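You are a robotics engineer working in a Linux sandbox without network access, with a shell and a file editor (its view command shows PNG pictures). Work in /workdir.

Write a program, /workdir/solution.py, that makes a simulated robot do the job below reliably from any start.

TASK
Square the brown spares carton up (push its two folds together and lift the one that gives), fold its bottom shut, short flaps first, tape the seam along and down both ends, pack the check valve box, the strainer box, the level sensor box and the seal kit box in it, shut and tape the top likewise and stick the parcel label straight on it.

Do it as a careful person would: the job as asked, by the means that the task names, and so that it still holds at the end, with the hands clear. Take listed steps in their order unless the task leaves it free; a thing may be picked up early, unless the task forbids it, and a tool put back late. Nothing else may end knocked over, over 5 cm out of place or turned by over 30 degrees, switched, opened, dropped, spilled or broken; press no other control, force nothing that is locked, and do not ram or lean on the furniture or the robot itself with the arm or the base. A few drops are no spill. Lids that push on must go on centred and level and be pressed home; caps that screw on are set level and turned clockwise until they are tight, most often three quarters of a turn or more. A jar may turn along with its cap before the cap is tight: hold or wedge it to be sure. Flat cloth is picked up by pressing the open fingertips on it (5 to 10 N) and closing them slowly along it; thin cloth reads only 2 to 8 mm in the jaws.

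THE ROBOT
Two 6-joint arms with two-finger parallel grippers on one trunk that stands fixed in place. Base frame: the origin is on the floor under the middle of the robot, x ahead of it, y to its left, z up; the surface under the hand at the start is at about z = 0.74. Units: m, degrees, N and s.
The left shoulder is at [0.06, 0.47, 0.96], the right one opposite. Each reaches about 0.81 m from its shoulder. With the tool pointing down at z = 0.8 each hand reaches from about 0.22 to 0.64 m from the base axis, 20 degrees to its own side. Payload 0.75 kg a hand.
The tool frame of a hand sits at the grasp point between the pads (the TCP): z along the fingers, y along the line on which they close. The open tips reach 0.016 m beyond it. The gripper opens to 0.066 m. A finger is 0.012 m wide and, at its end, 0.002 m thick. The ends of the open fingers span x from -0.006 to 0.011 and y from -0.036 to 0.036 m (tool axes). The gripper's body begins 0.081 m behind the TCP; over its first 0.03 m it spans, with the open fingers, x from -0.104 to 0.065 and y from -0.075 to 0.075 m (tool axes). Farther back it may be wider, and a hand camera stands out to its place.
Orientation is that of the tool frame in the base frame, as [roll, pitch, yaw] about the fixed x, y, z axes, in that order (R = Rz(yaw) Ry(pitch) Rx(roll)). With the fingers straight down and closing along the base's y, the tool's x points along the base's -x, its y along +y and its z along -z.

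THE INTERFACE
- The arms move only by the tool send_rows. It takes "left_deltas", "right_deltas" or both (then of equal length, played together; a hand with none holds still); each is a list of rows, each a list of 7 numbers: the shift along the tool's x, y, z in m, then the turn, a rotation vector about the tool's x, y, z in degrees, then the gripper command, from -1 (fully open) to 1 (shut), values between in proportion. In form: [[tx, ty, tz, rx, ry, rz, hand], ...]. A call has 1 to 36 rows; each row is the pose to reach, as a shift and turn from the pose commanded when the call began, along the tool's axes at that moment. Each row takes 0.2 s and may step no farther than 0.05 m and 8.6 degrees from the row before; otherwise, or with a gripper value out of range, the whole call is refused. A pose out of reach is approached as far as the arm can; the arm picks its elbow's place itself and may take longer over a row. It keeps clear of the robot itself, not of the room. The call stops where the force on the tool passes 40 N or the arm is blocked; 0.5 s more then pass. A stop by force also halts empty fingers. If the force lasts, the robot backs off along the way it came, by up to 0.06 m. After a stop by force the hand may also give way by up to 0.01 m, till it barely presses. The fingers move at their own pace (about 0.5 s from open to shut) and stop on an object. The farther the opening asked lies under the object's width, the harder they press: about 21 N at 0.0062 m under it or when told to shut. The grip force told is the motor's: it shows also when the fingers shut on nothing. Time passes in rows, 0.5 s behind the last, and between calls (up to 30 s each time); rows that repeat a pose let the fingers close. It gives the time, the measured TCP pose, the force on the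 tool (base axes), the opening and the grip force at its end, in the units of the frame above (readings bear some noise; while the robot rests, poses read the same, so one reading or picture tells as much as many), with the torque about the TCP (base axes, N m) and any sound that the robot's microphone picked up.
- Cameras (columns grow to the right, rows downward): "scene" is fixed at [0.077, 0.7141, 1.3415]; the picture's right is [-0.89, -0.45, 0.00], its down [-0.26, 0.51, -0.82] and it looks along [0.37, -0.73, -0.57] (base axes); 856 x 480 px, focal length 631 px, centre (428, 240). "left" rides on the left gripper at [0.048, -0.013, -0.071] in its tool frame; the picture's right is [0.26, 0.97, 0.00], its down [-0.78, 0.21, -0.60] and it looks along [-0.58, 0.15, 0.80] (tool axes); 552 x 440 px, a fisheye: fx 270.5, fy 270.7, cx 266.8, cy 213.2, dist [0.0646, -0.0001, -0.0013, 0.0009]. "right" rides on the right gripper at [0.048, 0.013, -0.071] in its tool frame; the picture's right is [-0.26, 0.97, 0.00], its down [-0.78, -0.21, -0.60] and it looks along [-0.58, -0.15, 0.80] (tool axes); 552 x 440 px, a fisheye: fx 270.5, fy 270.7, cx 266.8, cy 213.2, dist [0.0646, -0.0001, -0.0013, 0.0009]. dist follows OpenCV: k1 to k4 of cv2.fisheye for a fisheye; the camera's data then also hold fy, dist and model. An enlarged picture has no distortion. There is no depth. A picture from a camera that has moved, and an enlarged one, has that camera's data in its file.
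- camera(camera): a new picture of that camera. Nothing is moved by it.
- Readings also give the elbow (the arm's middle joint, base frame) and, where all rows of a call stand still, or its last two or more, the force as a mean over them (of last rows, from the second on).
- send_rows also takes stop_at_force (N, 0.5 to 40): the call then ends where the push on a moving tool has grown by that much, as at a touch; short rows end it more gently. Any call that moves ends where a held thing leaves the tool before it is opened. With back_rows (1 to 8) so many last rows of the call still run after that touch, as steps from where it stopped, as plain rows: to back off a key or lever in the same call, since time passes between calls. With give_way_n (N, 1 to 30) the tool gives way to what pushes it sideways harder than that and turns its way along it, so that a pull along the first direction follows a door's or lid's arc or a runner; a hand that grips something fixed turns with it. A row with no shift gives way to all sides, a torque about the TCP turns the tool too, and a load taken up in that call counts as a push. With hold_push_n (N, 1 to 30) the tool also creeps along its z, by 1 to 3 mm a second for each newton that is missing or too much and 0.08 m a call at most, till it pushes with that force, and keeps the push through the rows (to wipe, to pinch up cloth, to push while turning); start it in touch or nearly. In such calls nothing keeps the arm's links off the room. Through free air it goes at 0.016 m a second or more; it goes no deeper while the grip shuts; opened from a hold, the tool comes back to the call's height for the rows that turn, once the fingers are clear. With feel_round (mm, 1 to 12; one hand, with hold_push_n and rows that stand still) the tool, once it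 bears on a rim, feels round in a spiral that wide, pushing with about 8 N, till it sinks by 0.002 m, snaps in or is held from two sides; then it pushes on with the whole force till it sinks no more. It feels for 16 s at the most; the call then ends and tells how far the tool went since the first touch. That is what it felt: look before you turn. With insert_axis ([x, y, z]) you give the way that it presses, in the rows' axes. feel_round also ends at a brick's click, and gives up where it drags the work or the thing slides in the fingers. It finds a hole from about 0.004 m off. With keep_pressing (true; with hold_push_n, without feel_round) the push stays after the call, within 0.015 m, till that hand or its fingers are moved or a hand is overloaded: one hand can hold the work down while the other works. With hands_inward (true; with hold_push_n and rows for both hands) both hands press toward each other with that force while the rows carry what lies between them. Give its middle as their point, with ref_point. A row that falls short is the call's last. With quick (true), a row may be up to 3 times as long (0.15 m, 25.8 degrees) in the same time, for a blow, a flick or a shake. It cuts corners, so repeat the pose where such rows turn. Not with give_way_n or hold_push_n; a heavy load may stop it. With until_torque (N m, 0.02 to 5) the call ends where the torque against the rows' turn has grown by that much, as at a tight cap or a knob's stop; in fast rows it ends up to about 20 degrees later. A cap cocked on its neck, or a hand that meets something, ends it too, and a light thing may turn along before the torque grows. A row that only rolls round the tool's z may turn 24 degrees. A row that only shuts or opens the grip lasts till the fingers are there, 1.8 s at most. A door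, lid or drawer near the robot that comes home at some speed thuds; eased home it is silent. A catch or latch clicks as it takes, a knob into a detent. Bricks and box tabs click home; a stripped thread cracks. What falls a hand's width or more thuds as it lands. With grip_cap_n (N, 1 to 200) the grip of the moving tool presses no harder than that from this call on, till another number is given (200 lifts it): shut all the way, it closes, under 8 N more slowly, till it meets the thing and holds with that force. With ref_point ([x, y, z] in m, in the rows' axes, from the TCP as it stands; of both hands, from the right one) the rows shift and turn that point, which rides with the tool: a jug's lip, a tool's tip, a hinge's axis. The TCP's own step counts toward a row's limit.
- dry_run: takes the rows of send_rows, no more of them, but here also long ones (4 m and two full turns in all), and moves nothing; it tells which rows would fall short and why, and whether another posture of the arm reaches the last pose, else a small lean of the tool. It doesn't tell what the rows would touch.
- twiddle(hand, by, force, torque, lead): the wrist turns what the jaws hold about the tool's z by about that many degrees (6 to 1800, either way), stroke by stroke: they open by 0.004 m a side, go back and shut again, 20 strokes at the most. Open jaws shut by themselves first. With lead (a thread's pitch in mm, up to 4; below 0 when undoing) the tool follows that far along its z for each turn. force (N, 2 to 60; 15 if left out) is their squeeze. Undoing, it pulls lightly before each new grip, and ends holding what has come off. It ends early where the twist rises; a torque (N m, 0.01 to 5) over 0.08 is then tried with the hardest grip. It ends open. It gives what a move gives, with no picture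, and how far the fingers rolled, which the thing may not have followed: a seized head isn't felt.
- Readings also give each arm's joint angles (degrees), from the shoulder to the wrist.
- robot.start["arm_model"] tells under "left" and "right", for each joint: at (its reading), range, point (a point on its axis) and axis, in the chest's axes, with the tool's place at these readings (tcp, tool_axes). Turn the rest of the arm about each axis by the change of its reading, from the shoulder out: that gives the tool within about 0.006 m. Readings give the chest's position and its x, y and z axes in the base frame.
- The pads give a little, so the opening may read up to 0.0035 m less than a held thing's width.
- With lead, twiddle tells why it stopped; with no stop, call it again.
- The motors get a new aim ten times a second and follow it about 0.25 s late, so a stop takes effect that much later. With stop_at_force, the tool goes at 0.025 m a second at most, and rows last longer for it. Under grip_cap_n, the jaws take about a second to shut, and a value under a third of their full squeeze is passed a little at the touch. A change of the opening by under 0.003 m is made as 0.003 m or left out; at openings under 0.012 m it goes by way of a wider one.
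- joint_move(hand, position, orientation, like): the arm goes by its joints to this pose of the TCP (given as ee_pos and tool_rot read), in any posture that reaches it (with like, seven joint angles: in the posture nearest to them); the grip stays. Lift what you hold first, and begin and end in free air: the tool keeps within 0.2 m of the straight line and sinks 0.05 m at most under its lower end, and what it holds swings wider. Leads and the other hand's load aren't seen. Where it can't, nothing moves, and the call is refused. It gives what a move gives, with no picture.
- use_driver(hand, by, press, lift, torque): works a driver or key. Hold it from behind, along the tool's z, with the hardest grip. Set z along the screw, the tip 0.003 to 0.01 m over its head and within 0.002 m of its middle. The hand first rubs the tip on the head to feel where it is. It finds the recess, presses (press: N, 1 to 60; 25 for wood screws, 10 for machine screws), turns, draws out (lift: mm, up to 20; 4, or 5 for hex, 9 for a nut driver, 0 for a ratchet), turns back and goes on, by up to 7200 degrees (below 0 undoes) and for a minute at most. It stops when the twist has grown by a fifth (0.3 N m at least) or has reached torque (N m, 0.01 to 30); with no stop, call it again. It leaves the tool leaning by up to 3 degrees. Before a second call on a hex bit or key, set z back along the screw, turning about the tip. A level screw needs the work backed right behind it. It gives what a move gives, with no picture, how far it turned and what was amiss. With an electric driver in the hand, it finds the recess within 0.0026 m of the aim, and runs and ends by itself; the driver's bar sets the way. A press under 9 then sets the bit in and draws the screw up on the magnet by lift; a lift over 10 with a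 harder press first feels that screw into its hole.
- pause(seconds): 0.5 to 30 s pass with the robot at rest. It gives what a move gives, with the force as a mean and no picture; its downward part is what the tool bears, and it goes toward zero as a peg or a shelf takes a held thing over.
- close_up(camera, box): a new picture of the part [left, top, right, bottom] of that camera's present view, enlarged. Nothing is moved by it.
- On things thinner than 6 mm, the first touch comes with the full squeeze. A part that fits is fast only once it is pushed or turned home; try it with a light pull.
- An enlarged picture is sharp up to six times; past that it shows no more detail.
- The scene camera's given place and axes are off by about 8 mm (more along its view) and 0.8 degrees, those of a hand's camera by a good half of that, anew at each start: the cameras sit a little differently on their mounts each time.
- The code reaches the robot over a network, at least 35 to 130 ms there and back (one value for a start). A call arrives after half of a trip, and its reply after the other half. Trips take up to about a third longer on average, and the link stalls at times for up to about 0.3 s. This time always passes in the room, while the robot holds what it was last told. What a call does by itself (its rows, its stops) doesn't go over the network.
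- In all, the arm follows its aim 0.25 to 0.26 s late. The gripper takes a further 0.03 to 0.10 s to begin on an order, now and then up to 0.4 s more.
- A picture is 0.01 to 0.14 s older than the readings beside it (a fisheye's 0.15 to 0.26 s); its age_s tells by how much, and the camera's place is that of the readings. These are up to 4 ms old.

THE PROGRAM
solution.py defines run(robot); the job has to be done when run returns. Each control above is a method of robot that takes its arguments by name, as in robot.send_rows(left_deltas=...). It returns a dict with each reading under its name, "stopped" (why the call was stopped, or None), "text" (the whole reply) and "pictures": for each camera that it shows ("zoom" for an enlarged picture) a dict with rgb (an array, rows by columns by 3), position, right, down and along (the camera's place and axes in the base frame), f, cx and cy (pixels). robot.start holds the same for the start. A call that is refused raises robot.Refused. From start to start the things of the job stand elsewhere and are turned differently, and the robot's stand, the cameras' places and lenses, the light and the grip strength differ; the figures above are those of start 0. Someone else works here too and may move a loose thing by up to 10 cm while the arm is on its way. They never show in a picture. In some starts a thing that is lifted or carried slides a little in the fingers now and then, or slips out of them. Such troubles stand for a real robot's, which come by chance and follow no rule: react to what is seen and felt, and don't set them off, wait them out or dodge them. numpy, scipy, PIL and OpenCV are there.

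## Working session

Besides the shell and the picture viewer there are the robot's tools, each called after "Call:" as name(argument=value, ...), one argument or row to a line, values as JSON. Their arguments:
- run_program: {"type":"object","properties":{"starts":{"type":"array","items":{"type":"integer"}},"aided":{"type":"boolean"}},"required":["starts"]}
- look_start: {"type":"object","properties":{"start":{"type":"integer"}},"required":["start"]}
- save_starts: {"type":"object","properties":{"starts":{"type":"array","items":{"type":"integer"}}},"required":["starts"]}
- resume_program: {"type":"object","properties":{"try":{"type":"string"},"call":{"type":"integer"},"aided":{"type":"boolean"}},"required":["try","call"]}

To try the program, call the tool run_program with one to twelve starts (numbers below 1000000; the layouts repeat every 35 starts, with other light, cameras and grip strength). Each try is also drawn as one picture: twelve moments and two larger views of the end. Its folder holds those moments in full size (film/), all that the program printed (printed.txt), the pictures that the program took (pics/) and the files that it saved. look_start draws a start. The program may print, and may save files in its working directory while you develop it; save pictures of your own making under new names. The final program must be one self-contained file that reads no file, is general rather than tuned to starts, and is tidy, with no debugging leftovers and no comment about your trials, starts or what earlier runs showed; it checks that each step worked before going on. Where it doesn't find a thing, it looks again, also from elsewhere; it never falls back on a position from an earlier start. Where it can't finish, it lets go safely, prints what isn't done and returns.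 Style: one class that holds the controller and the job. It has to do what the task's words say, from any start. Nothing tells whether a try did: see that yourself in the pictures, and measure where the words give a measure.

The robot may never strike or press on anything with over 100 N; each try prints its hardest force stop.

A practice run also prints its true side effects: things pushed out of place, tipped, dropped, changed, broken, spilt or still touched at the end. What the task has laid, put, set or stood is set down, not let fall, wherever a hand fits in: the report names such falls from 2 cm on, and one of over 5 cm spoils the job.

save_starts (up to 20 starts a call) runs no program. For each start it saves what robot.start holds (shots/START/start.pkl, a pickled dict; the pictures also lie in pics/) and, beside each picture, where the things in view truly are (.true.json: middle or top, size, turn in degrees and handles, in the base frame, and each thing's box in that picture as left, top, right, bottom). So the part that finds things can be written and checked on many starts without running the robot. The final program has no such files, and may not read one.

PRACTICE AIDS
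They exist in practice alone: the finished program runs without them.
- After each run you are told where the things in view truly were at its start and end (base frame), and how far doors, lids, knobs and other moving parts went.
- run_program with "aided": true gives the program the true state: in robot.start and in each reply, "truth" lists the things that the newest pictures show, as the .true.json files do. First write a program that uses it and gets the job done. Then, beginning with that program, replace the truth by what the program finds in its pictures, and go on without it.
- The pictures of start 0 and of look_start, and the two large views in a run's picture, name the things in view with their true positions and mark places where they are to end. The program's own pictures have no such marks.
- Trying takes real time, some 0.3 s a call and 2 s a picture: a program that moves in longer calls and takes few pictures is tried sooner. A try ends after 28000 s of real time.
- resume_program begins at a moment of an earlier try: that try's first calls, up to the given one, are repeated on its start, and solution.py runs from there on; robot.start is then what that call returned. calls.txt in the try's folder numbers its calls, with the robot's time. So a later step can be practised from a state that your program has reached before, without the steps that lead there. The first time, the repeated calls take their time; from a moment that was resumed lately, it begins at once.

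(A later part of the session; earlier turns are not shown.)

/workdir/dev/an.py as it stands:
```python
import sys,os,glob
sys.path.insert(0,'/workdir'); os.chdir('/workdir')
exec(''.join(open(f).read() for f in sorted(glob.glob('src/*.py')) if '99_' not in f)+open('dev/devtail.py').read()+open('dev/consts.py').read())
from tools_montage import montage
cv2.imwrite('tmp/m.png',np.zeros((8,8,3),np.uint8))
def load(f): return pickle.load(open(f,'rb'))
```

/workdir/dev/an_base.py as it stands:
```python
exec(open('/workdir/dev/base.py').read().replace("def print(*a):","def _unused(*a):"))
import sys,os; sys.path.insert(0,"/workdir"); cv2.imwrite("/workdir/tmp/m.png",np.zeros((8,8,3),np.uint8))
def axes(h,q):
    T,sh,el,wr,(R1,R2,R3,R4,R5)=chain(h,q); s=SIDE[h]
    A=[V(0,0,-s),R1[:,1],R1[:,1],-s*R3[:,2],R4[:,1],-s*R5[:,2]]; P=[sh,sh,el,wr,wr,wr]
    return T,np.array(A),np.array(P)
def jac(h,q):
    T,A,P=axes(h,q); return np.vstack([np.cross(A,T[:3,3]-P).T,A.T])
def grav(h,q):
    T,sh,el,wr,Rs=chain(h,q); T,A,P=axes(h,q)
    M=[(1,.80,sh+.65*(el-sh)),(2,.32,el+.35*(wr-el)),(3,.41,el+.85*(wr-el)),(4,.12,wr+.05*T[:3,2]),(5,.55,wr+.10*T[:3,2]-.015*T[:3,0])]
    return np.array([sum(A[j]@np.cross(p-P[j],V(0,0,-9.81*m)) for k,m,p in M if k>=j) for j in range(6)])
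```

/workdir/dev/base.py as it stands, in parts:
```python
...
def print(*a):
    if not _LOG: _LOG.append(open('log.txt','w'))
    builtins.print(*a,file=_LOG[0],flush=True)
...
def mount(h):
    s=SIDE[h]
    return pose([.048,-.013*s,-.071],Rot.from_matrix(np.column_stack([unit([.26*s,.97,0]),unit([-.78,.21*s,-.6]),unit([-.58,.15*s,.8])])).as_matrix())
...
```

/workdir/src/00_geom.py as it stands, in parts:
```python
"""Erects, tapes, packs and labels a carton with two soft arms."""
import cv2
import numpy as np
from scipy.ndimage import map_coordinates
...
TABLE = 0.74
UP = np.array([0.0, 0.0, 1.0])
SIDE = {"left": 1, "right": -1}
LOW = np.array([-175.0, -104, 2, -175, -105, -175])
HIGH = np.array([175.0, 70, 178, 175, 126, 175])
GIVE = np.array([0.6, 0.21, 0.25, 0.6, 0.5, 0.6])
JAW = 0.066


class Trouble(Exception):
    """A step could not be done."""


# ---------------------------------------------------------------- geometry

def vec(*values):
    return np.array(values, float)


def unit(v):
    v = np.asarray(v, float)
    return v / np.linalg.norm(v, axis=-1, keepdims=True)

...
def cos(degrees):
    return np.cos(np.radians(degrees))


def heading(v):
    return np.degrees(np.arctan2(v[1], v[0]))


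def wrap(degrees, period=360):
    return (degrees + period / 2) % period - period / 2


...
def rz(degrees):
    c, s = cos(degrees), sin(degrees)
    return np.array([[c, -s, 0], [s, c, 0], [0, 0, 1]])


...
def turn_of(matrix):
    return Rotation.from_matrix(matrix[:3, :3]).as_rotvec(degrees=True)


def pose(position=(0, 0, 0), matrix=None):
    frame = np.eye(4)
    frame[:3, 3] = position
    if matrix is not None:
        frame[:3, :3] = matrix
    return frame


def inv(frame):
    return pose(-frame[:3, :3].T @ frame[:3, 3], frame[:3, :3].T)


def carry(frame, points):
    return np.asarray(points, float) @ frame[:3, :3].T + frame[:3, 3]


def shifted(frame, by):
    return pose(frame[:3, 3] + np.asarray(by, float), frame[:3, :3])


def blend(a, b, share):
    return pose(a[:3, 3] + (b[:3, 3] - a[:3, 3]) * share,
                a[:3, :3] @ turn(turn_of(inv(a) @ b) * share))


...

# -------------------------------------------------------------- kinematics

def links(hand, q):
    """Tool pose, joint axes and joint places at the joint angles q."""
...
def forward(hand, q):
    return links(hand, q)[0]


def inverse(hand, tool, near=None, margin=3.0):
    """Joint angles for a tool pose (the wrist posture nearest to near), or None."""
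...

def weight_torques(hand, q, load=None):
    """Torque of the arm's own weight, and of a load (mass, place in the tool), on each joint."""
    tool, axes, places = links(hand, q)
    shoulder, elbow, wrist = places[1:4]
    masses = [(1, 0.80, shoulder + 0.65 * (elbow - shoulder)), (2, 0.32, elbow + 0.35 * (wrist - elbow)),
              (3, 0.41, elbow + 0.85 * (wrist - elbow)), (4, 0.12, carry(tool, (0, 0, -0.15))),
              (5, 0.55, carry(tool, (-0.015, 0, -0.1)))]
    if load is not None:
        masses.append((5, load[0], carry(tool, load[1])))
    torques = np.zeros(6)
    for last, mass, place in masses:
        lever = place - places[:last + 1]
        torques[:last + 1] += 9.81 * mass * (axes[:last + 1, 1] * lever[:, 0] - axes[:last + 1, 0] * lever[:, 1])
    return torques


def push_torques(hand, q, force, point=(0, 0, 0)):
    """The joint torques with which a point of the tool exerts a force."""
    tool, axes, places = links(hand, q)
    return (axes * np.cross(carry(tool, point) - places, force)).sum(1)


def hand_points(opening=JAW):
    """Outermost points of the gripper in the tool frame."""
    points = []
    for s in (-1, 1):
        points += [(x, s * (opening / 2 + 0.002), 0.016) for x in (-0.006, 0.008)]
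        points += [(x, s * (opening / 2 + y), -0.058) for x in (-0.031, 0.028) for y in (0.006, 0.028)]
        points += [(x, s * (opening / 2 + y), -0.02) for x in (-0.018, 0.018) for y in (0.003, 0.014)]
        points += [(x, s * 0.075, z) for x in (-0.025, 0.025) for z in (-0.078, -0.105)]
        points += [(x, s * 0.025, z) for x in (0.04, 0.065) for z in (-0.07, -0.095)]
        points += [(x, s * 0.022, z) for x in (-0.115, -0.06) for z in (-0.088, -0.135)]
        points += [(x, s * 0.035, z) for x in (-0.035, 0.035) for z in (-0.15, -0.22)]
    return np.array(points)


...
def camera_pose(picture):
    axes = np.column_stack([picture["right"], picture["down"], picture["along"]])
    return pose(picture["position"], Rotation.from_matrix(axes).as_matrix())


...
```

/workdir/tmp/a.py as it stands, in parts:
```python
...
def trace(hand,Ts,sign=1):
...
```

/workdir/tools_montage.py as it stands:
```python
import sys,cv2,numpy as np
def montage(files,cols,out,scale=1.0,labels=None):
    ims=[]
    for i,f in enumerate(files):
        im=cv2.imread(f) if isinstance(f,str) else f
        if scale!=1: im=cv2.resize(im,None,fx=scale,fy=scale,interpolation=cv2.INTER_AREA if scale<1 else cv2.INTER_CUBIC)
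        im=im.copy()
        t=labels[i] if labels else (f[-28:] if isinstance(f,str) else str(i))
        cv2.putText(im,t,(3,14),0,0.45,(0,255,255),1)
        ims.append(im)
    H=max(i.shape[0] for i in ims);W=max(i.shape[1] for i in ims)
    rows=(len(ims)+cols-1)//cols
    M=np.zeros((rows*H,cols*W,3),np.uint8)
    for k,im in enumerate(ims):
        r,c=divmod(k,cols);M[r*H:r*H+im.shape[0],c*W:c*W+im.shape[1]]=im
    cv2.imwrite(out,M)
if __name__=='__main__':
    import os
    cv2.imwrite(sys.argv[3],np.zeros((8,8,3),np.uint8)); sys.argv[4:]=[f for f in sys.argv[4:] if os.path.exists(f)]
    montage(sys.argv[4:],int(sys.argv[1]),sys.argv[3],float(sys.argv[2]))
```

View /workdir/tmp/m.png

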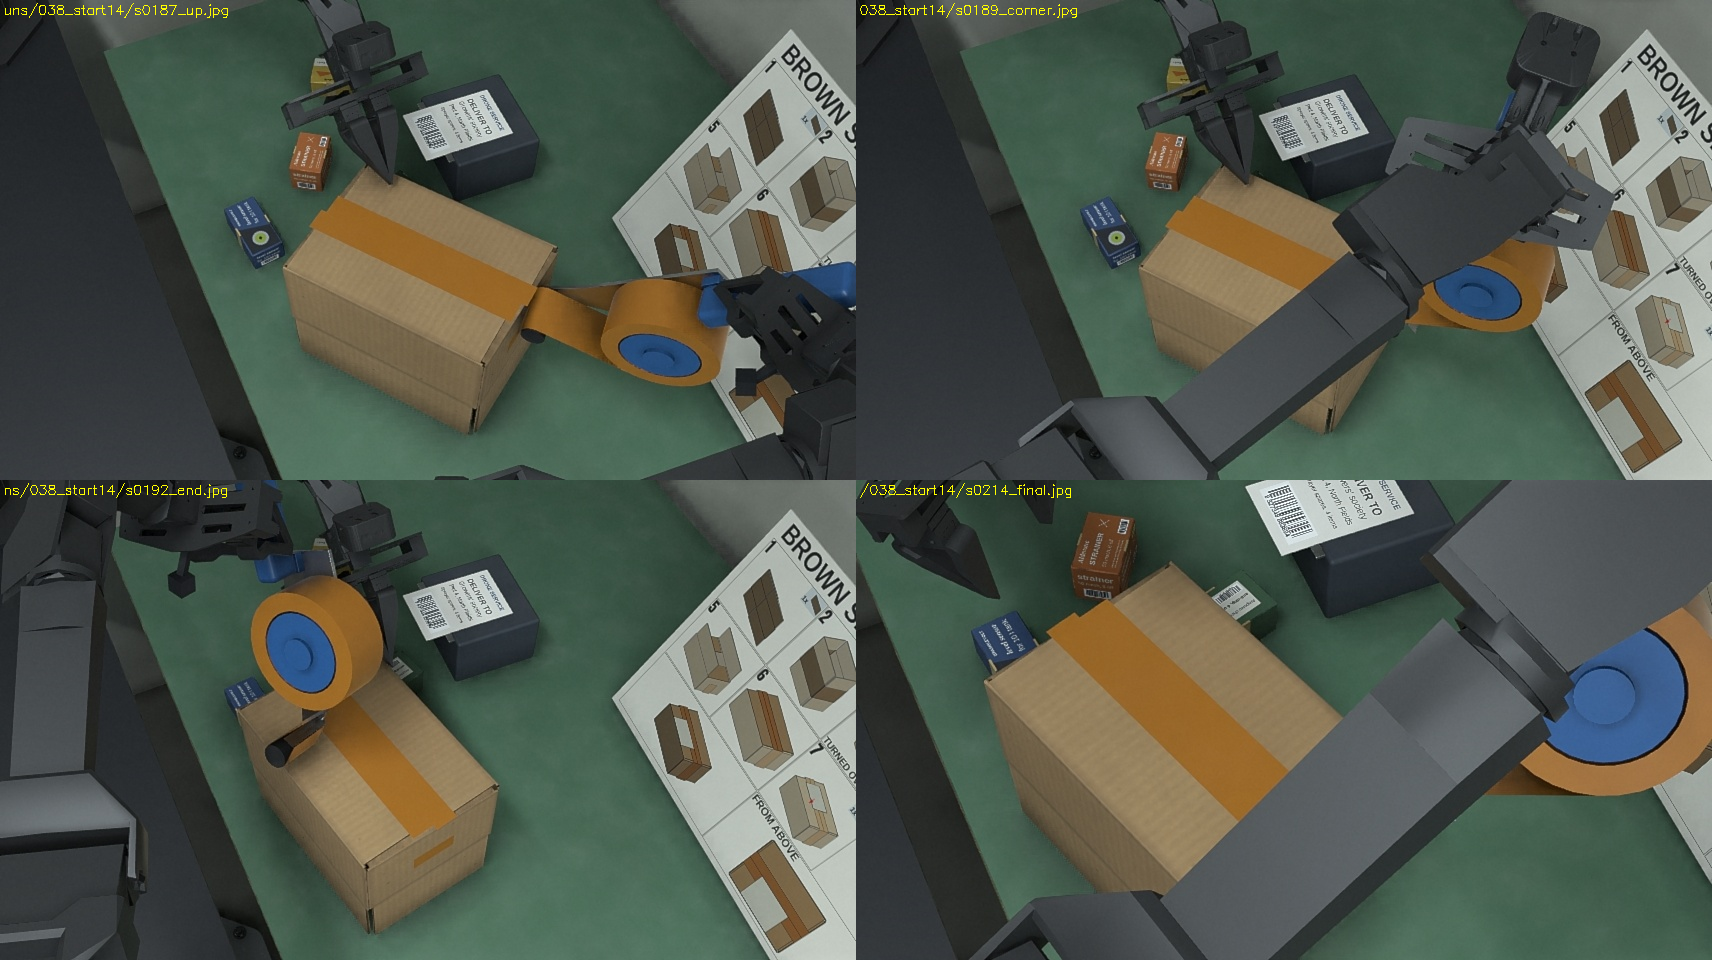

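```bash
cd /workdir
grep -h STOP runs/036_start14/log.txt | head -1; cat dev/consts.py | cut -c1-400; cat dev/an_cal2.py
```

```text
STOP 211 stopped in row 3 (right hand): the force on the tool passed its limit at 40 N (the readings are from after the stop); the commanded pose is now the measured one
CAL={30: {'left': [-0.65, 0.79, 0.09, 0.23, 1.97, -0.46, 2.11, 1.85, -2.69, -0.25, 0.01, -0.02, -0.0, -0.09, -0.14, -0.11, -0.1, 0.19], 'right': [-0.05, 2.18, -1.76, -1.53, 2.17, -2.88, 4.22, 3.59, -15.69, -0.63, -0.05, -0.19, -0.0, -0.11, 0.07, -0.96, -0.7, -0.76]}, 22: {'left': [0.43, -0.36, 0.69, -0.19, -0.33, 1.51, -3.18, 3.73, 4.14, 0.37, 0.08, 0.09, 0.0, 0.01, -0.25, 0.61, 0.11, 0.72], 'righ
CAMS=[[0.077, 0.7141, 1.3415], [0.1516, 0.6439, 1.4839], [0.4058, 0.1607, 1.768], [0.3802, -0.6895, 1.4028], [0.1908, -1.0585, 1.4827], [0.2421, -0.7127, 1.3831], [0.2588, 0.6485, 1.5671], [0.2337, -0.939, 1.8064], [0.1541, -0.7482, 1.5186], [0.1368, -0.6807, 1.5743], [0.1962, -1.221, 1.5693], [0.1661, -0.6226, 1.4372], [0.1839, 0.708, 1.3158], [0.1741, -0.7194, 1.5527], [0.1921, -0.6053, 1.6755],
exec(open('/workdir/dev/an_base.py').read())
from scipy.optimize import least_squares
from scipy.ndimage import map_coordinates as mc
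from tools_montage import montage
def model():
    E=[]
    for y in np.arange(-.115,.116,.01):
        if abs(abs(y)-.048)<.006: continue
        inner=abs(y)<.048
        E.append((-.111 if inner else -.108,y,.001,.007,-1,0,0)); E.append((.261 if inner else .258,y,.006,.0125,1,0,0))
    for sg in (-1,1):
        for x in np.arange(-.1,.255,.01):
            if abs(x-.04)<.008 or abs(x-.11)<.008: continue
            if x<.04: E.append((x,sg*.1235,.001,.003,0,sg,0))
            elif x<.11: E.append((x,sg*.1235,.001,.0125,0,sg,0))
            else: E.append((x,sg*.1235,.0095,.0125,0,sg,0))
        for y in np.arange(.056,.116,.006): E.append((.04,sg*y,.011,.011,1,0,1))
    return np.array(E)
E=model()
def measure(p,rgb,T,C,fm,rng):
    o=(inv(C)@T)[:3,3]; near=((o[:2]-E[:,:2])*E[:,4:6]).sum(1)>0
    X=app(C,np.c_[E[:,:2],np.where(near,E[:,2],E[:,3])]); N=np.c_[E[:,4:6],0*E[:,0]]@C[:3,:3].T; Tn=np.cross(N,[0,0,1])
    u=project(p,X,T); t=project(p,X+Tn*1e-3,T)-u; t/=np.linalg.norm(t,axis=1)[:,None]; n=t[:,::-1]*[1,-1]; n*=np.sign(((project(p,X+N*1e-3,T)-u)*n).sum(1))[:,None]
    s=np.arange(-rng-3,rng+3.1,.5); G=u[:,None]+n[:,None]*s[None,:,None]
    f=cv2.GaussianBlur(rgb.astype(np.float32),(0,0),1.0)+3
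    rg=(f[...,0]-f[...,1])+.3*(f[...,1]-f[...,2]); L=f.mean(2)
    a=mc(rg,[G[...,1],G[...,0]],order=1); l=mc(L,[G[...,1],G[...,0]],order=1); bad=mc(fm.astype(float),[G[...,1],G[...,0]],order=1,cval=1)>0
    sc=np.where(E[:,6:7]>0,(np.minimum(l[:,:-12],l[:,12:])-l[:,6:-6])*.7,a[:,4:-8]-a[:,8:-4])
    sc[bad[:,:-12]|bad[:,12:]]=0
    k=np.clip(sc.argmax(1),1,sc.shape[1]-2); i=np.arange(len(k)); y0,y1,y2=sc[i,k-1],sc[i,k],sc[i,k+1]
    off=s[6:-6][k]+.5*np.clip((y0-y2)/(2*(y0-2*y1+y2)-1e-9),-1,1)
    ok=(y1>14)&(y0>0)&(y2>0)
    return X[ok],(u+n*off[:,None])[ok],n[ok]
if __name__=='__main__':
  OUT=pickle.load(open('tmp/cal.pkl','rb')); RES={}
  for st,(D,C) in OUT.items():
    for h in SIDE:
        d=[x for x in D if x['h']==h]; ims=[cv2.imdecode(x['pic']['rgb'],1) for x in d]
        st_=np.array(ims).astype(np.float32); fm=(np.percentile(st_.std(3),85,axis=0)<6)&(np.percentile(st_.mean(3),70,axis=0)<85)&(np.median(st_.mean(3),axis=0)<70); fm=cv2.dilate(cv2.morphologyEx(fm.astype(np.uint8),cv2.MORPH_OPEN,np.ones((3,3))),np.ones((7,7)))>0
        for x in d: x['g']=grav(h,x['q'])
        def Tof(x,b):
            dq=b[:6]+b[12:18]*x['g']
            return x['meas']@inv(fk(h,x['q']))@fk(h,x['q']+dq)@inv(x['meas'])@x['T0']@pose(b[6:9]*.001,Rot.from_rotvec(b[9:12],degrees=True).as_matrix())
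        b=np.zeros(18); pri=np.r_[[3]*6,[5]*3,[.6]*3,[.3]*3,[2]*3]
        for rng,fs in ((40,8),(20,4),(10,2),(8,2)):
            M=[measure(x['pic'],im,Tof(x,b),C,fm,rng) for x,im in zip(d,ims)]
            f=lambda b:np.concatenate([((project(x['pic'],m[0],Tof(x,b))-m[1])*m[2]).sum(1) for x,m in zip(d,M)]+[b/pri*3])
            b=least_squares(f,b,loss='cauchy',f_scale=fs,max_nfev=8).x
        r=f(b); print(st,h,'off',b[:6].round(1),'cam',b[6:12].round(1),'comp',b[13:17].round(2),'mad',np.median(np.abs(r)).round(2))
        L=[]
        for x,im in zip(d,ims):
            T=Tof(x,b); T1=T
            for rng in (10,4):
                m=measure(x['pic'],im,T1,C,fm,rng)
                Tx=lambda y:T@pose(y[:3]*.001,Rot.from_rotvec(y[3:],degrees=True).as_matrix())
                s=least_squares(lambda y:np.r_[((project(x['pic'],m[0],Tx(y))-m[1])*m[2]).sum(1),y*[.1,.1,.1,.5,.5,.5]],np.zeros(6),loss='cauchy',f_scale=1); T1=Tx(s.x)
            x['T']=T1; x['m']=m; x['rms']=np.median(np.abs(s.fun)); K=inv(x['T0'])@x['meas']
            L.append(np.r_[1000*((T1@K)[:3,3]-(T@K)[:3,3]),rvec(T1[:3,:3]@T[:3,:3].T),x['rms']])
        L=np.array(L); print('    left over tcp mm/deg (median abs)',np.median(np.abs(L),0).round(2))
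        RES[st,h]=(d,b,C)
  pickle.dump(RES,open('tmp/cal2.pkl','wb'))
```

```bash
cd /workdir && cat > dev/lay.py <<'EOF'
import glob,json,numpy as np
def layout(k):
    tr={}
    for f in glob.glob(f'/workdir/shots/{k}/**/*.true.json',recursive=True):
        d=json.load(open(f)); d=d if isinstance(d,list) else d['things']
        for t in d: tr[t['name']]=t
    return tr
if __name__=='__main__':
  print(layout(14).get('carton leaflet'), layout(14).get('parcel label'), layout(14).get('label feeder'), layout(0).get('carton leaflet'))
  for k in range(35):
    tr=layout(k); f=lambda n:('%.2f %5.2f %4d'%(*tr[n]['centre'][:2],tr[n]['yaw']) if n in tr else ' '*15)
    print('%2d'%k,'|'.join(f(n) for n in('brown spares carton','carton leaflet','blue tape gun','parcel label','label feeder')))
EOF
python3 dev/lay.py; ls shots/14 shots/14/pics
```

```text
None {'name': 'parcel label', 'centre': [0.577, 0.062, 0.815], 'size': [0.076, 0.114, 0.0], 'yaw': -93.0, 'tilt': 0, 'foot_top_z': [0.814, 0.816], 'box': [193, 203, 260, 269]} {'name': 'label feeder', 'centre': [0.603, 0.061, 0.777], 'size': [0.12, 0.118, 0.075], 'yaw': -93.0, 'tilt': 0, 'foot_top_z': [0.74, 0.815], 'box': [180, 190, 268, 281]} None
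 0 0.31 -0.12  -75|               |               |0.54  0.15  -55|0.56  0.17  -55
 1 0.39 -0.07  -65|               |               |0.61  0.19 -100|0.64  0.18 -100
 2 0.38 -0.16  -68|               |               |0.62  0.18 -127|0.64  0.17 -127
 3 0.39 -0.03  -62|               |               |0.60  0.28  -66|               
 4 0.51 -0.11 -111|               |               |0.58  0.23  -81|0.60  0.23  -81
 5 0.41 -0.10  -58|               |               |0.48  0.32 -114|0.51  0.30 -114
 6 0.38 -0.12  -56|               |               |0.57  0.24  -97|0.60  0.23  -97
 7 0.41 -0.07  -73|               |               |0.61  0.12  -96|0.63  0.12  -96
 8 0.45 -0.10 -105|               |               |0.57  0.11  -54|0.59  0.13  -54
 9 0.38 -0.14 -101|               |               |0.61  0.14  -94|               
10 0.41 -0.16  -87|               |               |0.59  0.13 -111|               
11 0.36 -0.05  -79|               |               |0.60  0.18  -97|               
12 0.45 -0.04  -82|               |               |0.60  0.22  -84|0.62  0.22  -84
13                |               |               |0.61  0.11 -127|0.63  0.10 -127
14 0.42 -0.18  -88|               |               |0.58  0.06  -93|0.60  0.06  -93
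15                |               |               |0.61  0.10  -80|               
16 0.37 -0.12  -96|               |               |0.59  0.09  -88|               
17 0.44 -0.15  -96|               |               |0.64  0.14  -99|0.66  0.14  -99
18 0.33 -0.20  -90|               |               |0.45  0.06 -117|0.48  0.05 -117
19 0.51 -0.12  -90|               |               |0.66  0.13  -90|0.69  0.13  -90
20 0.39 -0.10  -65|               |               |0.60  0.18  -98|0.63  0.17  -98
21 0.49 -0.06  -91|               |               |0.56  0.18  -90|0.59  0.18  -90
22 0.44 -0.17  -89|               |               |0.64  0.13  -85|               
23 0.41 -0.04  -64|               |               |0.64  0.23  -75|0.66  0.24  -75
24 0.41 -0.08  -89|               |               |0.63  0.12  -89|               
25 0.37 -0.15  -75|               |               |0.60  0.10  -94|               
26 0.37 -0.13  -71|               |               |0.59  0.20  -91|               
27 0.45 -0.12 -105|               |               |0.52  0.12  -89|0.54  0.12  -89
28 0.38 -0.12  -66|               |               |0.57  0.14  -74|               
29 0.46 -0.07  -69|               |               |0.62  0.23  -91|0.65  0.23  -91
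30 0.46 -0.03  -90|               |               |0.61  0.23  -90|0.64  0.23  -90
31 0.41 -0.17  -90|               |               |0.56  0.08  -90|               
32                |               |               |0.54  0.10  -92|0.56  0.10  -92
33 0.40 -0.14  -99|               |               |0.50  0.12  -58|0.52  0.13  -58
34 0.47 -0.07 -101|               |               |0.63  0.19  -89|0.65  0.19  -89
shots/14:
pics
start.pkl

shots/14/pics:
000_left.json
000_left.png
000_left.true.json
000_right.json
000_right.png
000_right.true.json
000_scene.json
000_scene.png
000_scene.true.json
```

```bash
cd /workdir && cat dev/plot_lay.py; timeout 200 python3 dev/plot_lay.py; ls -t tmp | head -3; grep -ho "leaflet[^;]*" runs/*/log.txt | sort | uniq | head -5 | cut -c1-300
```

```text
exec(open('/workdir/dev/an.py').read())
import json
def things(k):
    out={}
    for f in glob.glob(f'shots/{k}/**/*.true.json',recursive=True):
        d=json.load(open(f)); d=d if isinstance(d,list) else d.get('things',d)
        for t in d: out[t['name']]=t
    return out
if __name__=='__main__':
    S=260; ims=[]
    for k in range(35):
        im=np.full((int(.8*S),int(1.3*S),3),255,np.uint8); P=lambda p:(int((.55-p[1])*S),int((.9-p[0])*S))
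        def rect(c,yaw,x0,x1,y0,y1,col): cv2.polylines(im,[np.array([P(p) for p in carry(pose(c,rz(yaw)),[(x0,y0,0),(x1,y0,0),(x1,y1,0),(x0,y1,0)])])],True,col,1,cv2.LINE_AA)
        cv2.line(im,P((.18,.6)),P((.18,-.8)),(180,180,180)); cv2.line(im,P((0,0)),P((1,0)),(220,220,220)); cv2.line(im,P((.4,.6)),P((.4,-.8)),(220,220,220))
        for n,t in things(k).items():
            if n=='brown spares carton': rect(t['centre'],t['yaw'],-.11,.26,-.1235,.1235,(0,90,180))
            elif 'carton' in n and 'leaf' not in n: pass
            else:
                s=t.get('size'); col=(200,0,0) if 'gun' in n else (0,140,0) if 'box' in n else (0,0,0)
                if s: rect(t['centre'],t['yaw'],-s[0]/2,s[0]/2,-s[1]/2,s[1]/2,col)
        cv2.putText(im,str(k),(4,16),0,.5,(0,0,255)); cv2.rectangle(im,(0,0),im.shape[1::-1],(0,0,0)); ims.append(im)
    ims.append(ims[0]*0); cv2.imwrite('tmp/m.png',np.vstack([np.hstack(ims[i:i+6]) for i in range(0,36,6)]))
m.png
mock
a.py
```

View /workdir/tmp/m.png

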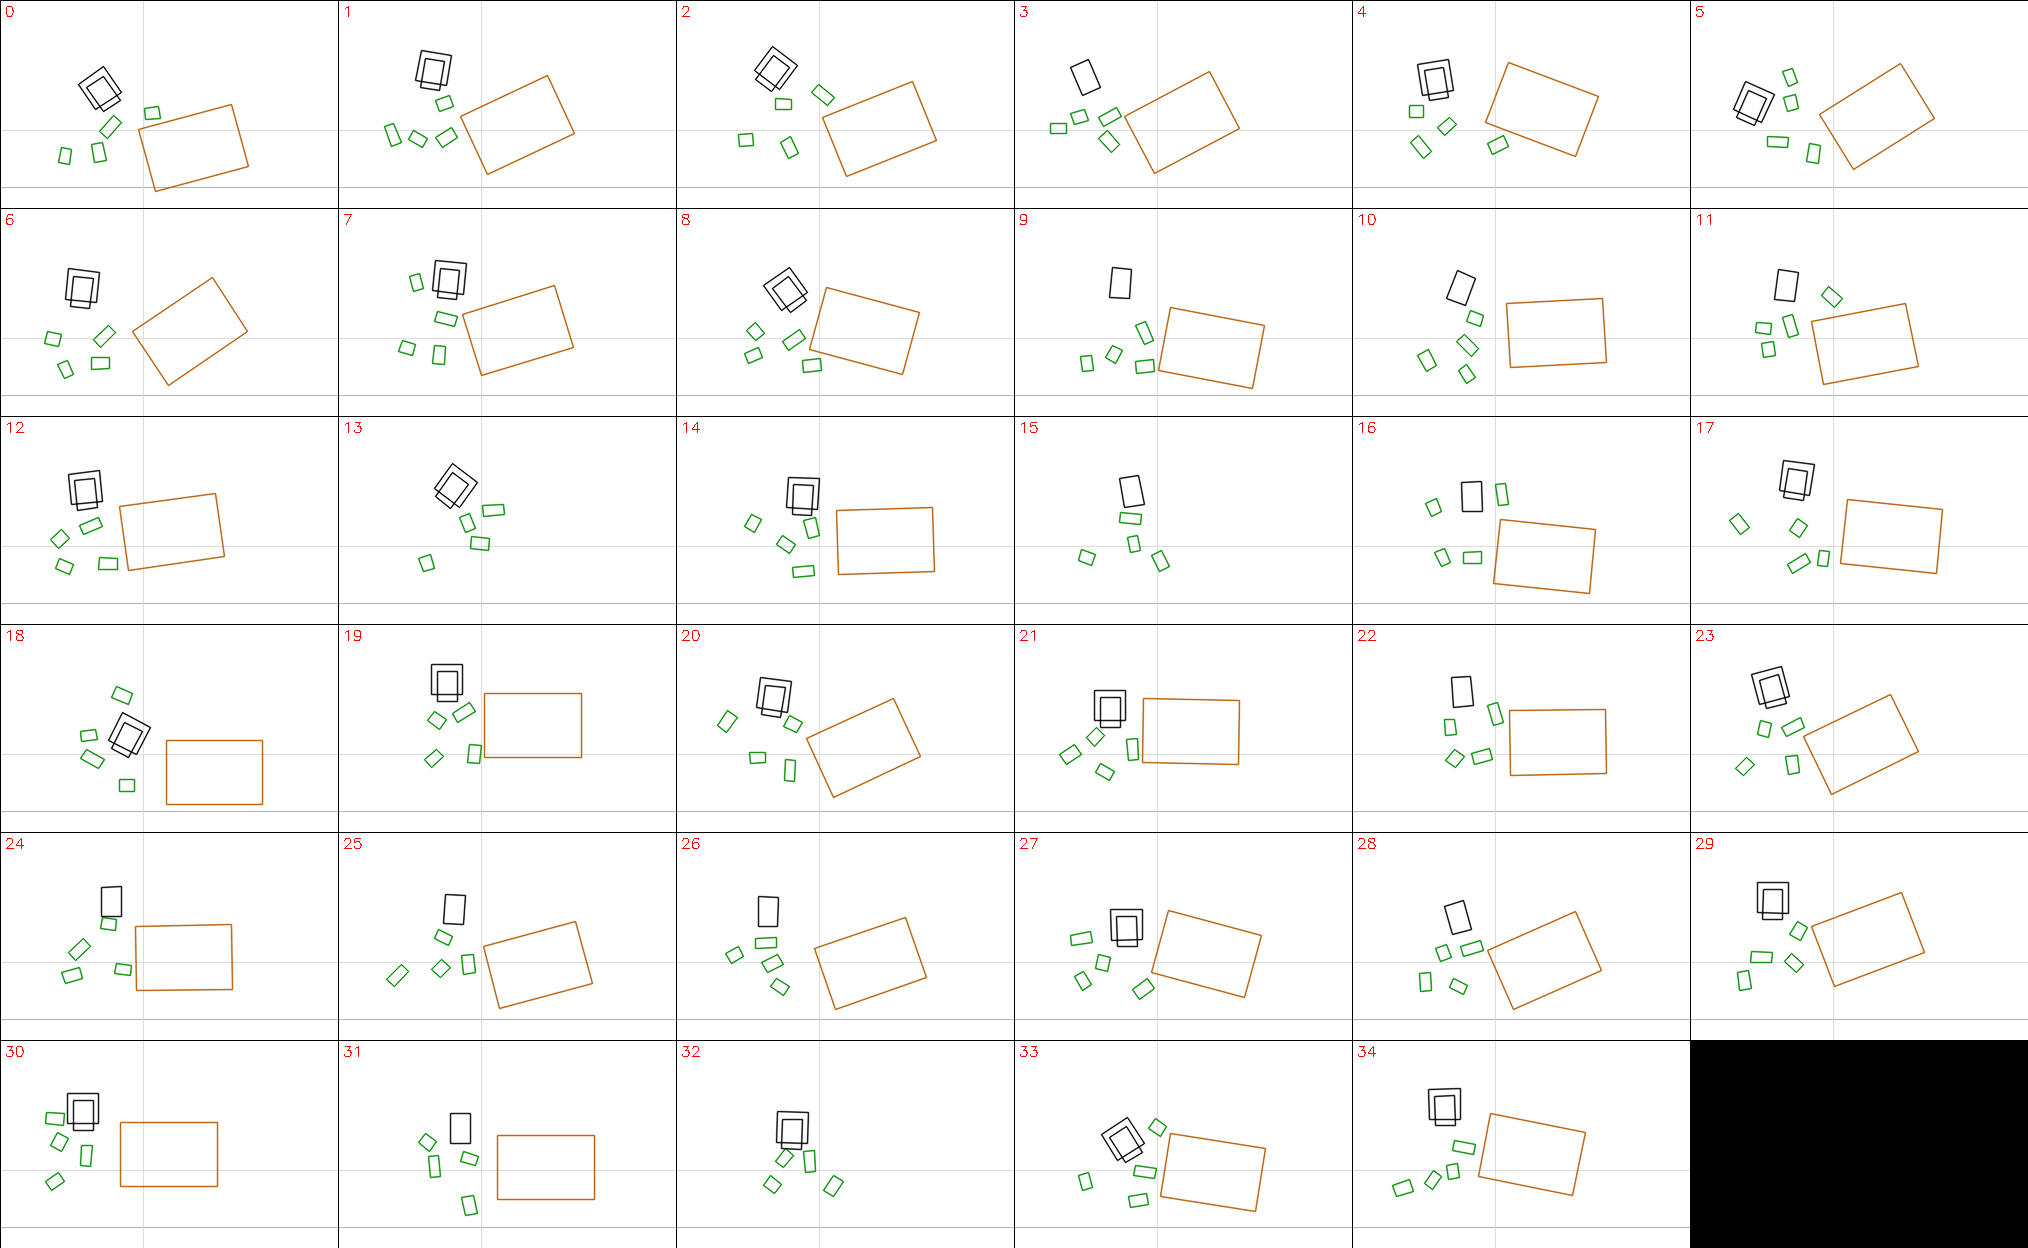

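```bash
cd /workdir && mkdir -p old && cp -r src old/src_v1 && python3 - <<'EOF'
s=open('src/00_geom.py').read()
s=s.replace('''JAW = 0.066
''','''JAW = 0.066
TIP = 0.016

# The carton. Its frame lies on the table under its middle, x along the seam toward the left hand.
LONG, WIDE, WALL, FLAP = 0.22, 0.15, 0.096, 0.075
END = 0.113
SHUT = {"bottom": 0.174, "top": 0.1}

# The tape gun as it lies: x along the handle toward the roller, z up.
ROLLER, ROLLER_RADIUS = np.array([0.1415, -0.0505, 0]), 0.012
GUN_HEIGHT, GUN_MASS = 0.029, 0.45

BOXES = {"level sensor": (0.08, 0.04, 0.03), "check valve": (0.07, 0.045, 0.035),
         "strainer": (0.06, 0.04, 0.04), "seal kit": (0.055, 0.045, 0.028)}
LABEL, LABEL_HEIGHT = (0.076, 0.114), 0.075
''')
s=s.replace('''# -------------------------------------------------------------- kinematics
''','''def on_table(x, y, yaw, height=0.0):
    return pose((x, y, TABLE + height), rz(yaw))


def yaw_of(frame):
    return heading(frame[:3, 0])


def block(frame, low, high):
    """An obstacle that spans from low to high in a frame."""
    low, high = np.asarray(low, float), np.asarray(high, float)
    return inv(frame @ pose((low + high) / 2)), (high - low) / 2


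def distances(blocks, points):
    """How far each point lies outside each block (below 0: inside)."""
    frames, halves = np.array([b[0] for b in blocks]), np.array([b[1] for b in blocks])
    out = np.abs(points @ frames[:, :3, :3].transpose(0, 2, 1) + frames[:, None, :3, 3]) - halves[:, None]
    return np.linalg.norm(np.maximum(out, 0), axis=2) + np.minimum(out.max(2), 0)


def spread(ways, step, twist):
    """Closely spaced poses along ways of equal length, the same number for each."""
    poses = [[] for _ in ways]
    for leg in range(len(ways[0]) - 1):
        moves = [inv(way[leg]) @ way[leg + 1] for way in ways]
        count = max(max(np.linalg.norm(m[:3, 3]) / step, np.linalg.norm(turn_of(m)) / twist) for m in moves)
        count = max(1, int(np.ceil(count - 1e-6)))
        for way, some in zip(ways, poses):
            some += [blend(way[leg], way[leg + 1], (i + 1) / count) for i in range(count)]
    return poses


# -------------------------------------------------------------- kinematics
''')
s=s.replace('''def weight_torques(''','''def trace(hand, q, poses):
    """The joint path from q through closely spaced poses, or None."""
    path = [q]
    for tool in poses:
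        path.append(inverse(hand, tool, path[-1], 1.5))
        if path[-1] is None or np.abs(path[-1] - path[-2]).max() > 60:
            return None
    return path[1:]


def postures(hand, way):
    """The joint paths along a way, one for each wrist posture that can follow it."""
    q = inverse(hand, way[0], None, -360)
    if q is None:
        return []
    poses = way[:1] + spread([way], 0.03, 10)[0]
    paths = [trace(hand, first, poses) for first in (q, vec(*q[:3], wrap(q[3] + 180), -q[4], wrap(q[5] + 180)))]
    return [np.array(path) for path in paths if path]


def strain(path):
    """How near a joint path comes to limits, to a straight elbow or to a straight wrist (0: not near)."""
    limit = np.minimum(path - LOW, HIGH - path).min()
    return (max(0, 12 - limit) / 6) ** 2 + (max(0, 60 - path[:, 2].min()) / 12) ** 2 + (
        max(0, 20 - np.abs(path[:, 4]).min()) / 10) ** 2


def weight_torques(''')
open('src/00_geom.py','w').write(s)
EOF
cat > src/20_motion.py <<'EOF'
# --------------------------------------------------------------- the robot

class CartonPacker:
    """The controller of both arms, and the job."""

    def __init__(self, robot):
        self.robot = robot
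        self.reading = robot.start
        self.heard = []
        self.offset = {hand: np.zeros(6) for hand in SIDE}
        self.flex = {hand: vec(0, 0, -0.1, -0.1, -0.1, 0) for hand in SIDE}
        self.mount = {hand: inv(self.read_pose(hand)) @ camera_pose(robot.start["pictures"][hand]) for hand in SIDE}
        self.mount_error = {hand: np.eye(4) for hand in SIDE}
        self.scene_error = np.eye(4)
        self.load = {hand: None for hand in SIDE}
        self.cargo = {hand: np.zeros((0, 3)) for hand in SIDE}
        self.gap = {hand: JAW for hand in SIDE}
        self.push = {hand: np.zeros(3) for hand in SIDE}
        self.tip = {hand: np.zeros(3) for hand in SIDE}
        self.command = {hand: self.read_pose(hand) for hand in SIDE}
        self.goal = {hand: self.joints(hand) for hand in SIDE}
        self.drag = {hand: np.zeros(6) for hand in SIDE}
        self.trim = {hand: np.zeros(6) for hand in SIDE}
        self.adrift = {hand: True for hand in SIDE}
        self.blocks = {"table": block(pose(), (0, -2, 0), (2, 2, TABLE)),
                       "stand": block(pose(), (-1, -0.7, 0), (0.18, 0.7, 0.83))}
        self.things = {}

    # ---- readings

    def call(self, name, **arguments):
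        reply = getattr(self.robot, name)(**arguments)
        self.reading = {**self.reading, **reply}
        self.heard += str(reply.get("heard", "")).replace(",", " ").split()
        return reply

    def read_pose(self, hand):
        axes = Rotation.from_euler("xyz", self.reading[hand + "_tool_rot"], degrees=True)
        return pose(self.reading[hand + "_ee_pos"], axes.as_matrix())

    def read_joints(self, hand):
        return np.delete(np.array(self.reading[hand + "_joint angles"], float), 2)

    def joint_error(self, hand, q):
        return self.offset[hand] + self.flex[hand] * weight_torques(hand, q, self.load[hand])

    def joints(self, hand):
        """The true joint angles, as far as the calibration knows them."""
        q = self.read_joints(hand)
        return q + self.joint_error(hand, q)

    def where(self, hand):
        return forward(hand, self.joints(hand))

    def aimed(self, hand):
        return forward(hand, self.goal[hand])

    def opening(self, hand):
        return self.reading[hand + "_opening"]

    # ---- motion

    def command_for(self, hand, q, drag, push=(0, 0, 0)):
        """The pose to ask for, so that the joints come to rest at q despite sag, friction and a push."""
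        torques = weight_torques(hand, q, self.load[hand])
        sag = vec(0, 0.21, 0.08, 0.6, 0.25, 0) * torques
        friction = vec(0.13, 0.5 + 0.06 * torques[1], 0.25, 0.1, 0.15, 0.15)
        asked = q - self.joint_error(hand, q) - sag + friction * drag + self.trim[hand]
        asked += GIVE * push_torques(hand, q, push, self.tip[hand])
        asked[2] = max(asked[2], 19)
        return forward(hand, asked)

    def anchor(self, hand):
        """Makes the commanded pose known again, in free air."""
        q, self.trim[hand], self.drag[hand] = self.joints(hand), np.zeros(6), np.zeros(6)
        target = self.command_for(hand, q, 0)
        angles = Rotation.from_matrix(target[:3, :3]).as_euler("xyz", degrees=True)
        try:
            reply = self.call("joint_move", hand=hand, position=target[:3, 3].tolist(), orientation=angles.tolist(),
                              like=np.insert(q, 2, 0).tolist())
        except self.robot.Refused:
            return
        self.command[hand], self.goal[hand], self.adrift[hand] = target, q, bool(reply["stopped"])

    def follow(self, paths, gaps=None, pushes=None, rest=0):
        """Plays joint paths of one or both arms together.

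        gaps are the jaws' openings: one value, or a list spread over the path.
        pushes are forces to exert; they build up along the path and then stay.
        """
        moving = max(len(path) for path in paths.values())
        steps = [{} for _ in range(moving + rest)]
        for hand, path in paths.items():
            q, drag = self.goal[hand], self.drag[hand]
            gap = np.atleast_1d((gaps or {}).get(hand, self.gap[hand]))
            push = np.asarray((pushes or {}).get(hand, self.push[hand]), float)
            for i, step in enumerate(steps):
                goal, share = path[min(i, len(path) - 1)], min((i + 1) / moving, 1)
                drag = np.clip(drag + (goal - q) / 0.4, -1, 1)
                force = self.push[hand] + (push - self.push[hand]) * share
                step[hand] = (self.command_for(hand, goal, drag, force), goal, drag, force,
                              np.interp(share, np.linspace(0, 1, len(gap)), gap))
                q = goal
        stops = 0
        while steps:
            steps = self.bridged(steps)
            stopped = self.send(steps[:36])
            if not stopped:
                steps = steps[36:]
                continue
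            stops += 1
            if stops > 1 or "force" not in stopped:
                raise Trouble(stopped)
            misses = [sum(np.abs(step[hand][1] - self.goal[hand]).sum() for hand in step) for step in steps[:36]]
            steps = steps[int(np.argmin(misses)):]

    def bridged(self, steps):
        """The steps, with more of them wherever one would be too long for a row."""
        hands, out = list(steps[0]), []
        last = {hand: self.command[hand] for hand in hands}
        for step in steps:
            between = spread([[last[hand], step[hand][0]] for hand in hands], 0.045, 8.2)
            out += [{hand: (poses[i], *step[hand][1:]) for hand, poses in zip(hands, between)}
                    for i in range(len(between[0]))]
            last = {hand: step[hand][0] for hand in hands}
        return out

    def send(self, steps):
        """Sends one call of rows and tells why it stopped, if it did."""
        rows = {}
        for hand in steps[0]:
            moves = [(inv(self.command[hand]) @ step[hand][0], 1 - 2 * step[hand][4] / JAW) for step in steps]
            rows[hand + "_deltas"] = [[*map(float, (*move[:3, 3], *turn_of(move), np.clip(grip, -1, 1)))]
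                                      for move, grip in moves]
        stopped = self.call("send_rows", **rows)["stopped"]
        for hand, step in steps[-1].items():
            self.command[hand], self.goal[hand], self.drag[hand], self.push[hand], self.gap[hand] = step
        for hand in SIDE:
            if stopped and (hand in steps[0] or hand in stopped):
                self.command[hand], self.goal[hand] = self.read_pose(hand), self.joints(hand)
                self.adrift[hand], self.push[hand] = True, np.zeros(3)
        return stopped

    def glide(self, left=None, right=None, step=0.02, twist=6.0, rest=1, **options):
        """Moves the tools along straight lines through the given poses."""
        ways = {hand: way if isinstance(way, list) else [way]
                for hand, way in (("left", left), ("right", right)) if way is not None}
        legs = max(len(way) for way in ways.values())
        ways = {hand: [self.aimed(hand)] + (way + [way[-1]] * legs)[:legs] for hand, way in ways.items()}
        paths = {}
        for hand, poses in zip(ways, spread(list(ways.values()), step, twist)):
            paths[hand] = trace(hand, self.goal[hand], poses)
            if paths[hand] is None:
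                raise Trouble(f"the {hand} hand cannot reach {poses[-1][:3, 3].round(3)}")
        self.follow(paths, rest=rest, **options)

    def settle(self, *hands, within=0.002, rounds=3):
        """Trims the command till the tools stand where they are aimed."""
        for _ in range(rounds):
            off = [hand for hand in hands
                   if np.linalg.norm(self.where(hand)[:3, 3] - self.aimed(hand)[:3, 3]) > within]
            if not off:
                break
            for hand in off:
                self.trim[hand] = np.clip(self.trim[hand] + 0.8 * (self.goal[hand] - self.joints(hand)), -1.5, 1.5)
            self.follow({hand: [self.goal[hand]] for hand in off}, rest=1)

    def jaws(self, left=None, right=None):
        gaps = {hand: gap for hand, gap in (("left", left), ("right", right)) if gap is not None}
        self.follow({hand: [self.goal[hand]] for hand in gaps}, gaps, rest=3)

    def press(self, hand, force):
        """Builds up a force, or lets it go, where the tool stands."""
        self.follow({hand: [self.goal[hand]] * 3}, pushes={hand: force}, rest=1)

    # ---- free travel

    def body(self, hand, q, gap=JAW):
        """Points of the hand, of what it holds and of the forearm, and the thickness round each."""
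        tool, _, places = links(hand, q)
        points = np.vstack([carry(tool, np.vstack([hand_points(gap), self.cargo[hand]])),
                            np.linspace(places[2], places[3], 7)])
        return points, 0.04 * (np.arange(len(points)) >= len(points) - 7)

    def room(self, hand, q, without=(), gap=JAW):
        """The free space between an arm and each obstacle, the other arm last."""
        points, thick = self.body(hand, q, gap)
        blocks = [value for name, value in self.blocks.items() if name not in without]
        space = (distances(blocks, points) - thick).min(1)
        if "arm" in without:
            return space
        other = "left" if hand == "right" else "right"
        others, thicker = self.body(other, self.goal[other])
        return np.append(space, (cdist(points, others) - thick[:, None] - thicker).min() - 0.02)

    def route(self, hand, goal):
        """Joint waypoints to the goal that keep clear of all obstacles."""
        start, lever = self.goal[hand], vec(10, 10, 8, 4, 4, 3) / 1000
        need = np.minimum(0.03, np.minimum(self.room(hand, start), self.room(hand, goal)) - 0.003)
        known = {}

        def free(a, b):
            key = (*a, *b)
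            if key not in known:
                shares = np.linspace(0, 1, 3 + int(np.abs(b - a) @ lever / 0.04))[1:]
                shares = shares[np.argsort(np.abs(shares - 0.5))]
                known[key] = all((self.room(hand, a + (b - a) * share) >= need).all() for share in shares)
            return known[key]

        def exits(q):
            tool = forward(hand, q)
            moves = [UP * 0.06, UP * 0.13, UP * 0.22, -tool[:3, 2] * 0.06, UP * 0.07 - tool[:3, 2] * 0.1]
            found = [inverse(hand, shifted(tool, move), q) for move in moves]
            found += [q - vec(0, more, 0, 0, 0, 0) for more in (15, 30, 50)]
            return [q] + [p for p in found if p is not None and abs(p[3] - q[3]) < 60 and p[1] > -70]

        ways = [[start, a, b, goal] for a in exits(start) for b in exits(goal)]
        ways.sort(key=lambda way: (np.abs(np.diff(way, axis=0)) @ lever).sum())
        chance = np.random.default_rng(0)
        for way in [ways[i] for i in chance.integers(len(ways), size=400)]:
            middle = (way[1] + way[2]) / 2 + chance.normal(size=6) * (20, 15, 20, 15, 25, 15) - (0, 20, 0, 0, 0, 0)
            ways.append(way[:2] + [np.clip(middle, LOW + (10, 35, 45, 10, 10, 10), HIGH - 20)] + way[2:])
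        for way in ways:
            legs = [(a, b) for a, b in zip(way, way[1:]) if a is not b]
            if all(free(a, b) for a, b in legs):
                return [b for _, b in legs]
        raise Trouble(f"the {hand} arm finds no free way")

    def travel(self, hand, goal, gap=None):
        """Moves an arm through free air to joint angles."""
        if self.adrift[hand]:
            self.anchor(hand)
        self.trim[hand], path = np.zeros(6), [self.goal[hand]]
        for end in self.route(hand, goal):
            probes = [forward(hand, q) for q in np.linspace(path[-1], end, 13)]
            moves = [inv(a) @ b for a, b in zip(probes, probes[1:])]
            count = 12 * max(max(np.linalg.norm(m[:3, 3]) / 0.035, np.linalg.norm(turn_of(m)) / 7) for m in moves)
            count = int(np.ceil(max(count, np.abs(end - path[-1]).max() / 10, 1)))
            path += list(np.linspace(path[-1], end, count + 1)[1:])
        self.follow({hand: path[1:]}, None if gap is None else {hand: gap}, {hand: np.zeros(3)}, rest=1)

    def approach(self, hand, *ways, gap=None):
        """Goes to the start of the easiest way, in a posture that can follow it. Tells which way that is."""
        options = [(strain(path) + np.abs(path[0] - self.goal[hand]).sum() / 400, i, path[0])
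                   for i, way in enumerate(ways) for path in postures(hand, way)]
        if not options:
            raise Trouble(f"the {hand} hand cannot work at {ways[0][-1][:3, 3].round(3)}")
        _, which, first = min(options, key=lambda option: option[0])
        self.travel(hand, first, gap)
        return which

    def park(self, hand):
        self.travel(hand, vec(-5, -25, 95, 0, 90, 0))

    # ---- pictures

    def view_of(self, camera, picture):
        view = {key: picture[key] for key in ("rgb", "f", "fy", "cx", "cy", "dist", "model") if key in picture}
        view["camera"], view["told"] = camera, camera_pose(picture)
        if camera == "scene":
            view["pose"] = self.scene_error @ view["told"]
        else:
            view["q"], view["opening"] = self.read_joints(camera), self.opening(camera)
            view["lens"] = inv(self.read_pose(camera) @ self.mount[camera]) @ view["told"]
            view["pose"] = self.where(camera) @ self.mount[camera] @ self.mount_error[camera] @ view["lens"]
        return view

    def look(self, camera):
        return self.view_of(camera, self.call("camera", camera=camera)["pictures"][camera])

EOF
sed -i 's/^from scipy.optimize import least_squares/from scipy.optimize import least_squares\nfrom scipy.spatial.distance import cdist/' src/00_geom.py
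python3 - <<'EOF'
s=open('/workdir/src/00_geom.py').read()
s=s.replace('def hand_points(','@lru_cache(maxsize=None)\ndef hand_points(').replace('import cv2\n','from functools import lru_cache\n\nimport cv2\n')
open('/workdir/src/00_geom.py','w').write(s)
EOF
```

```text
(no output)
```

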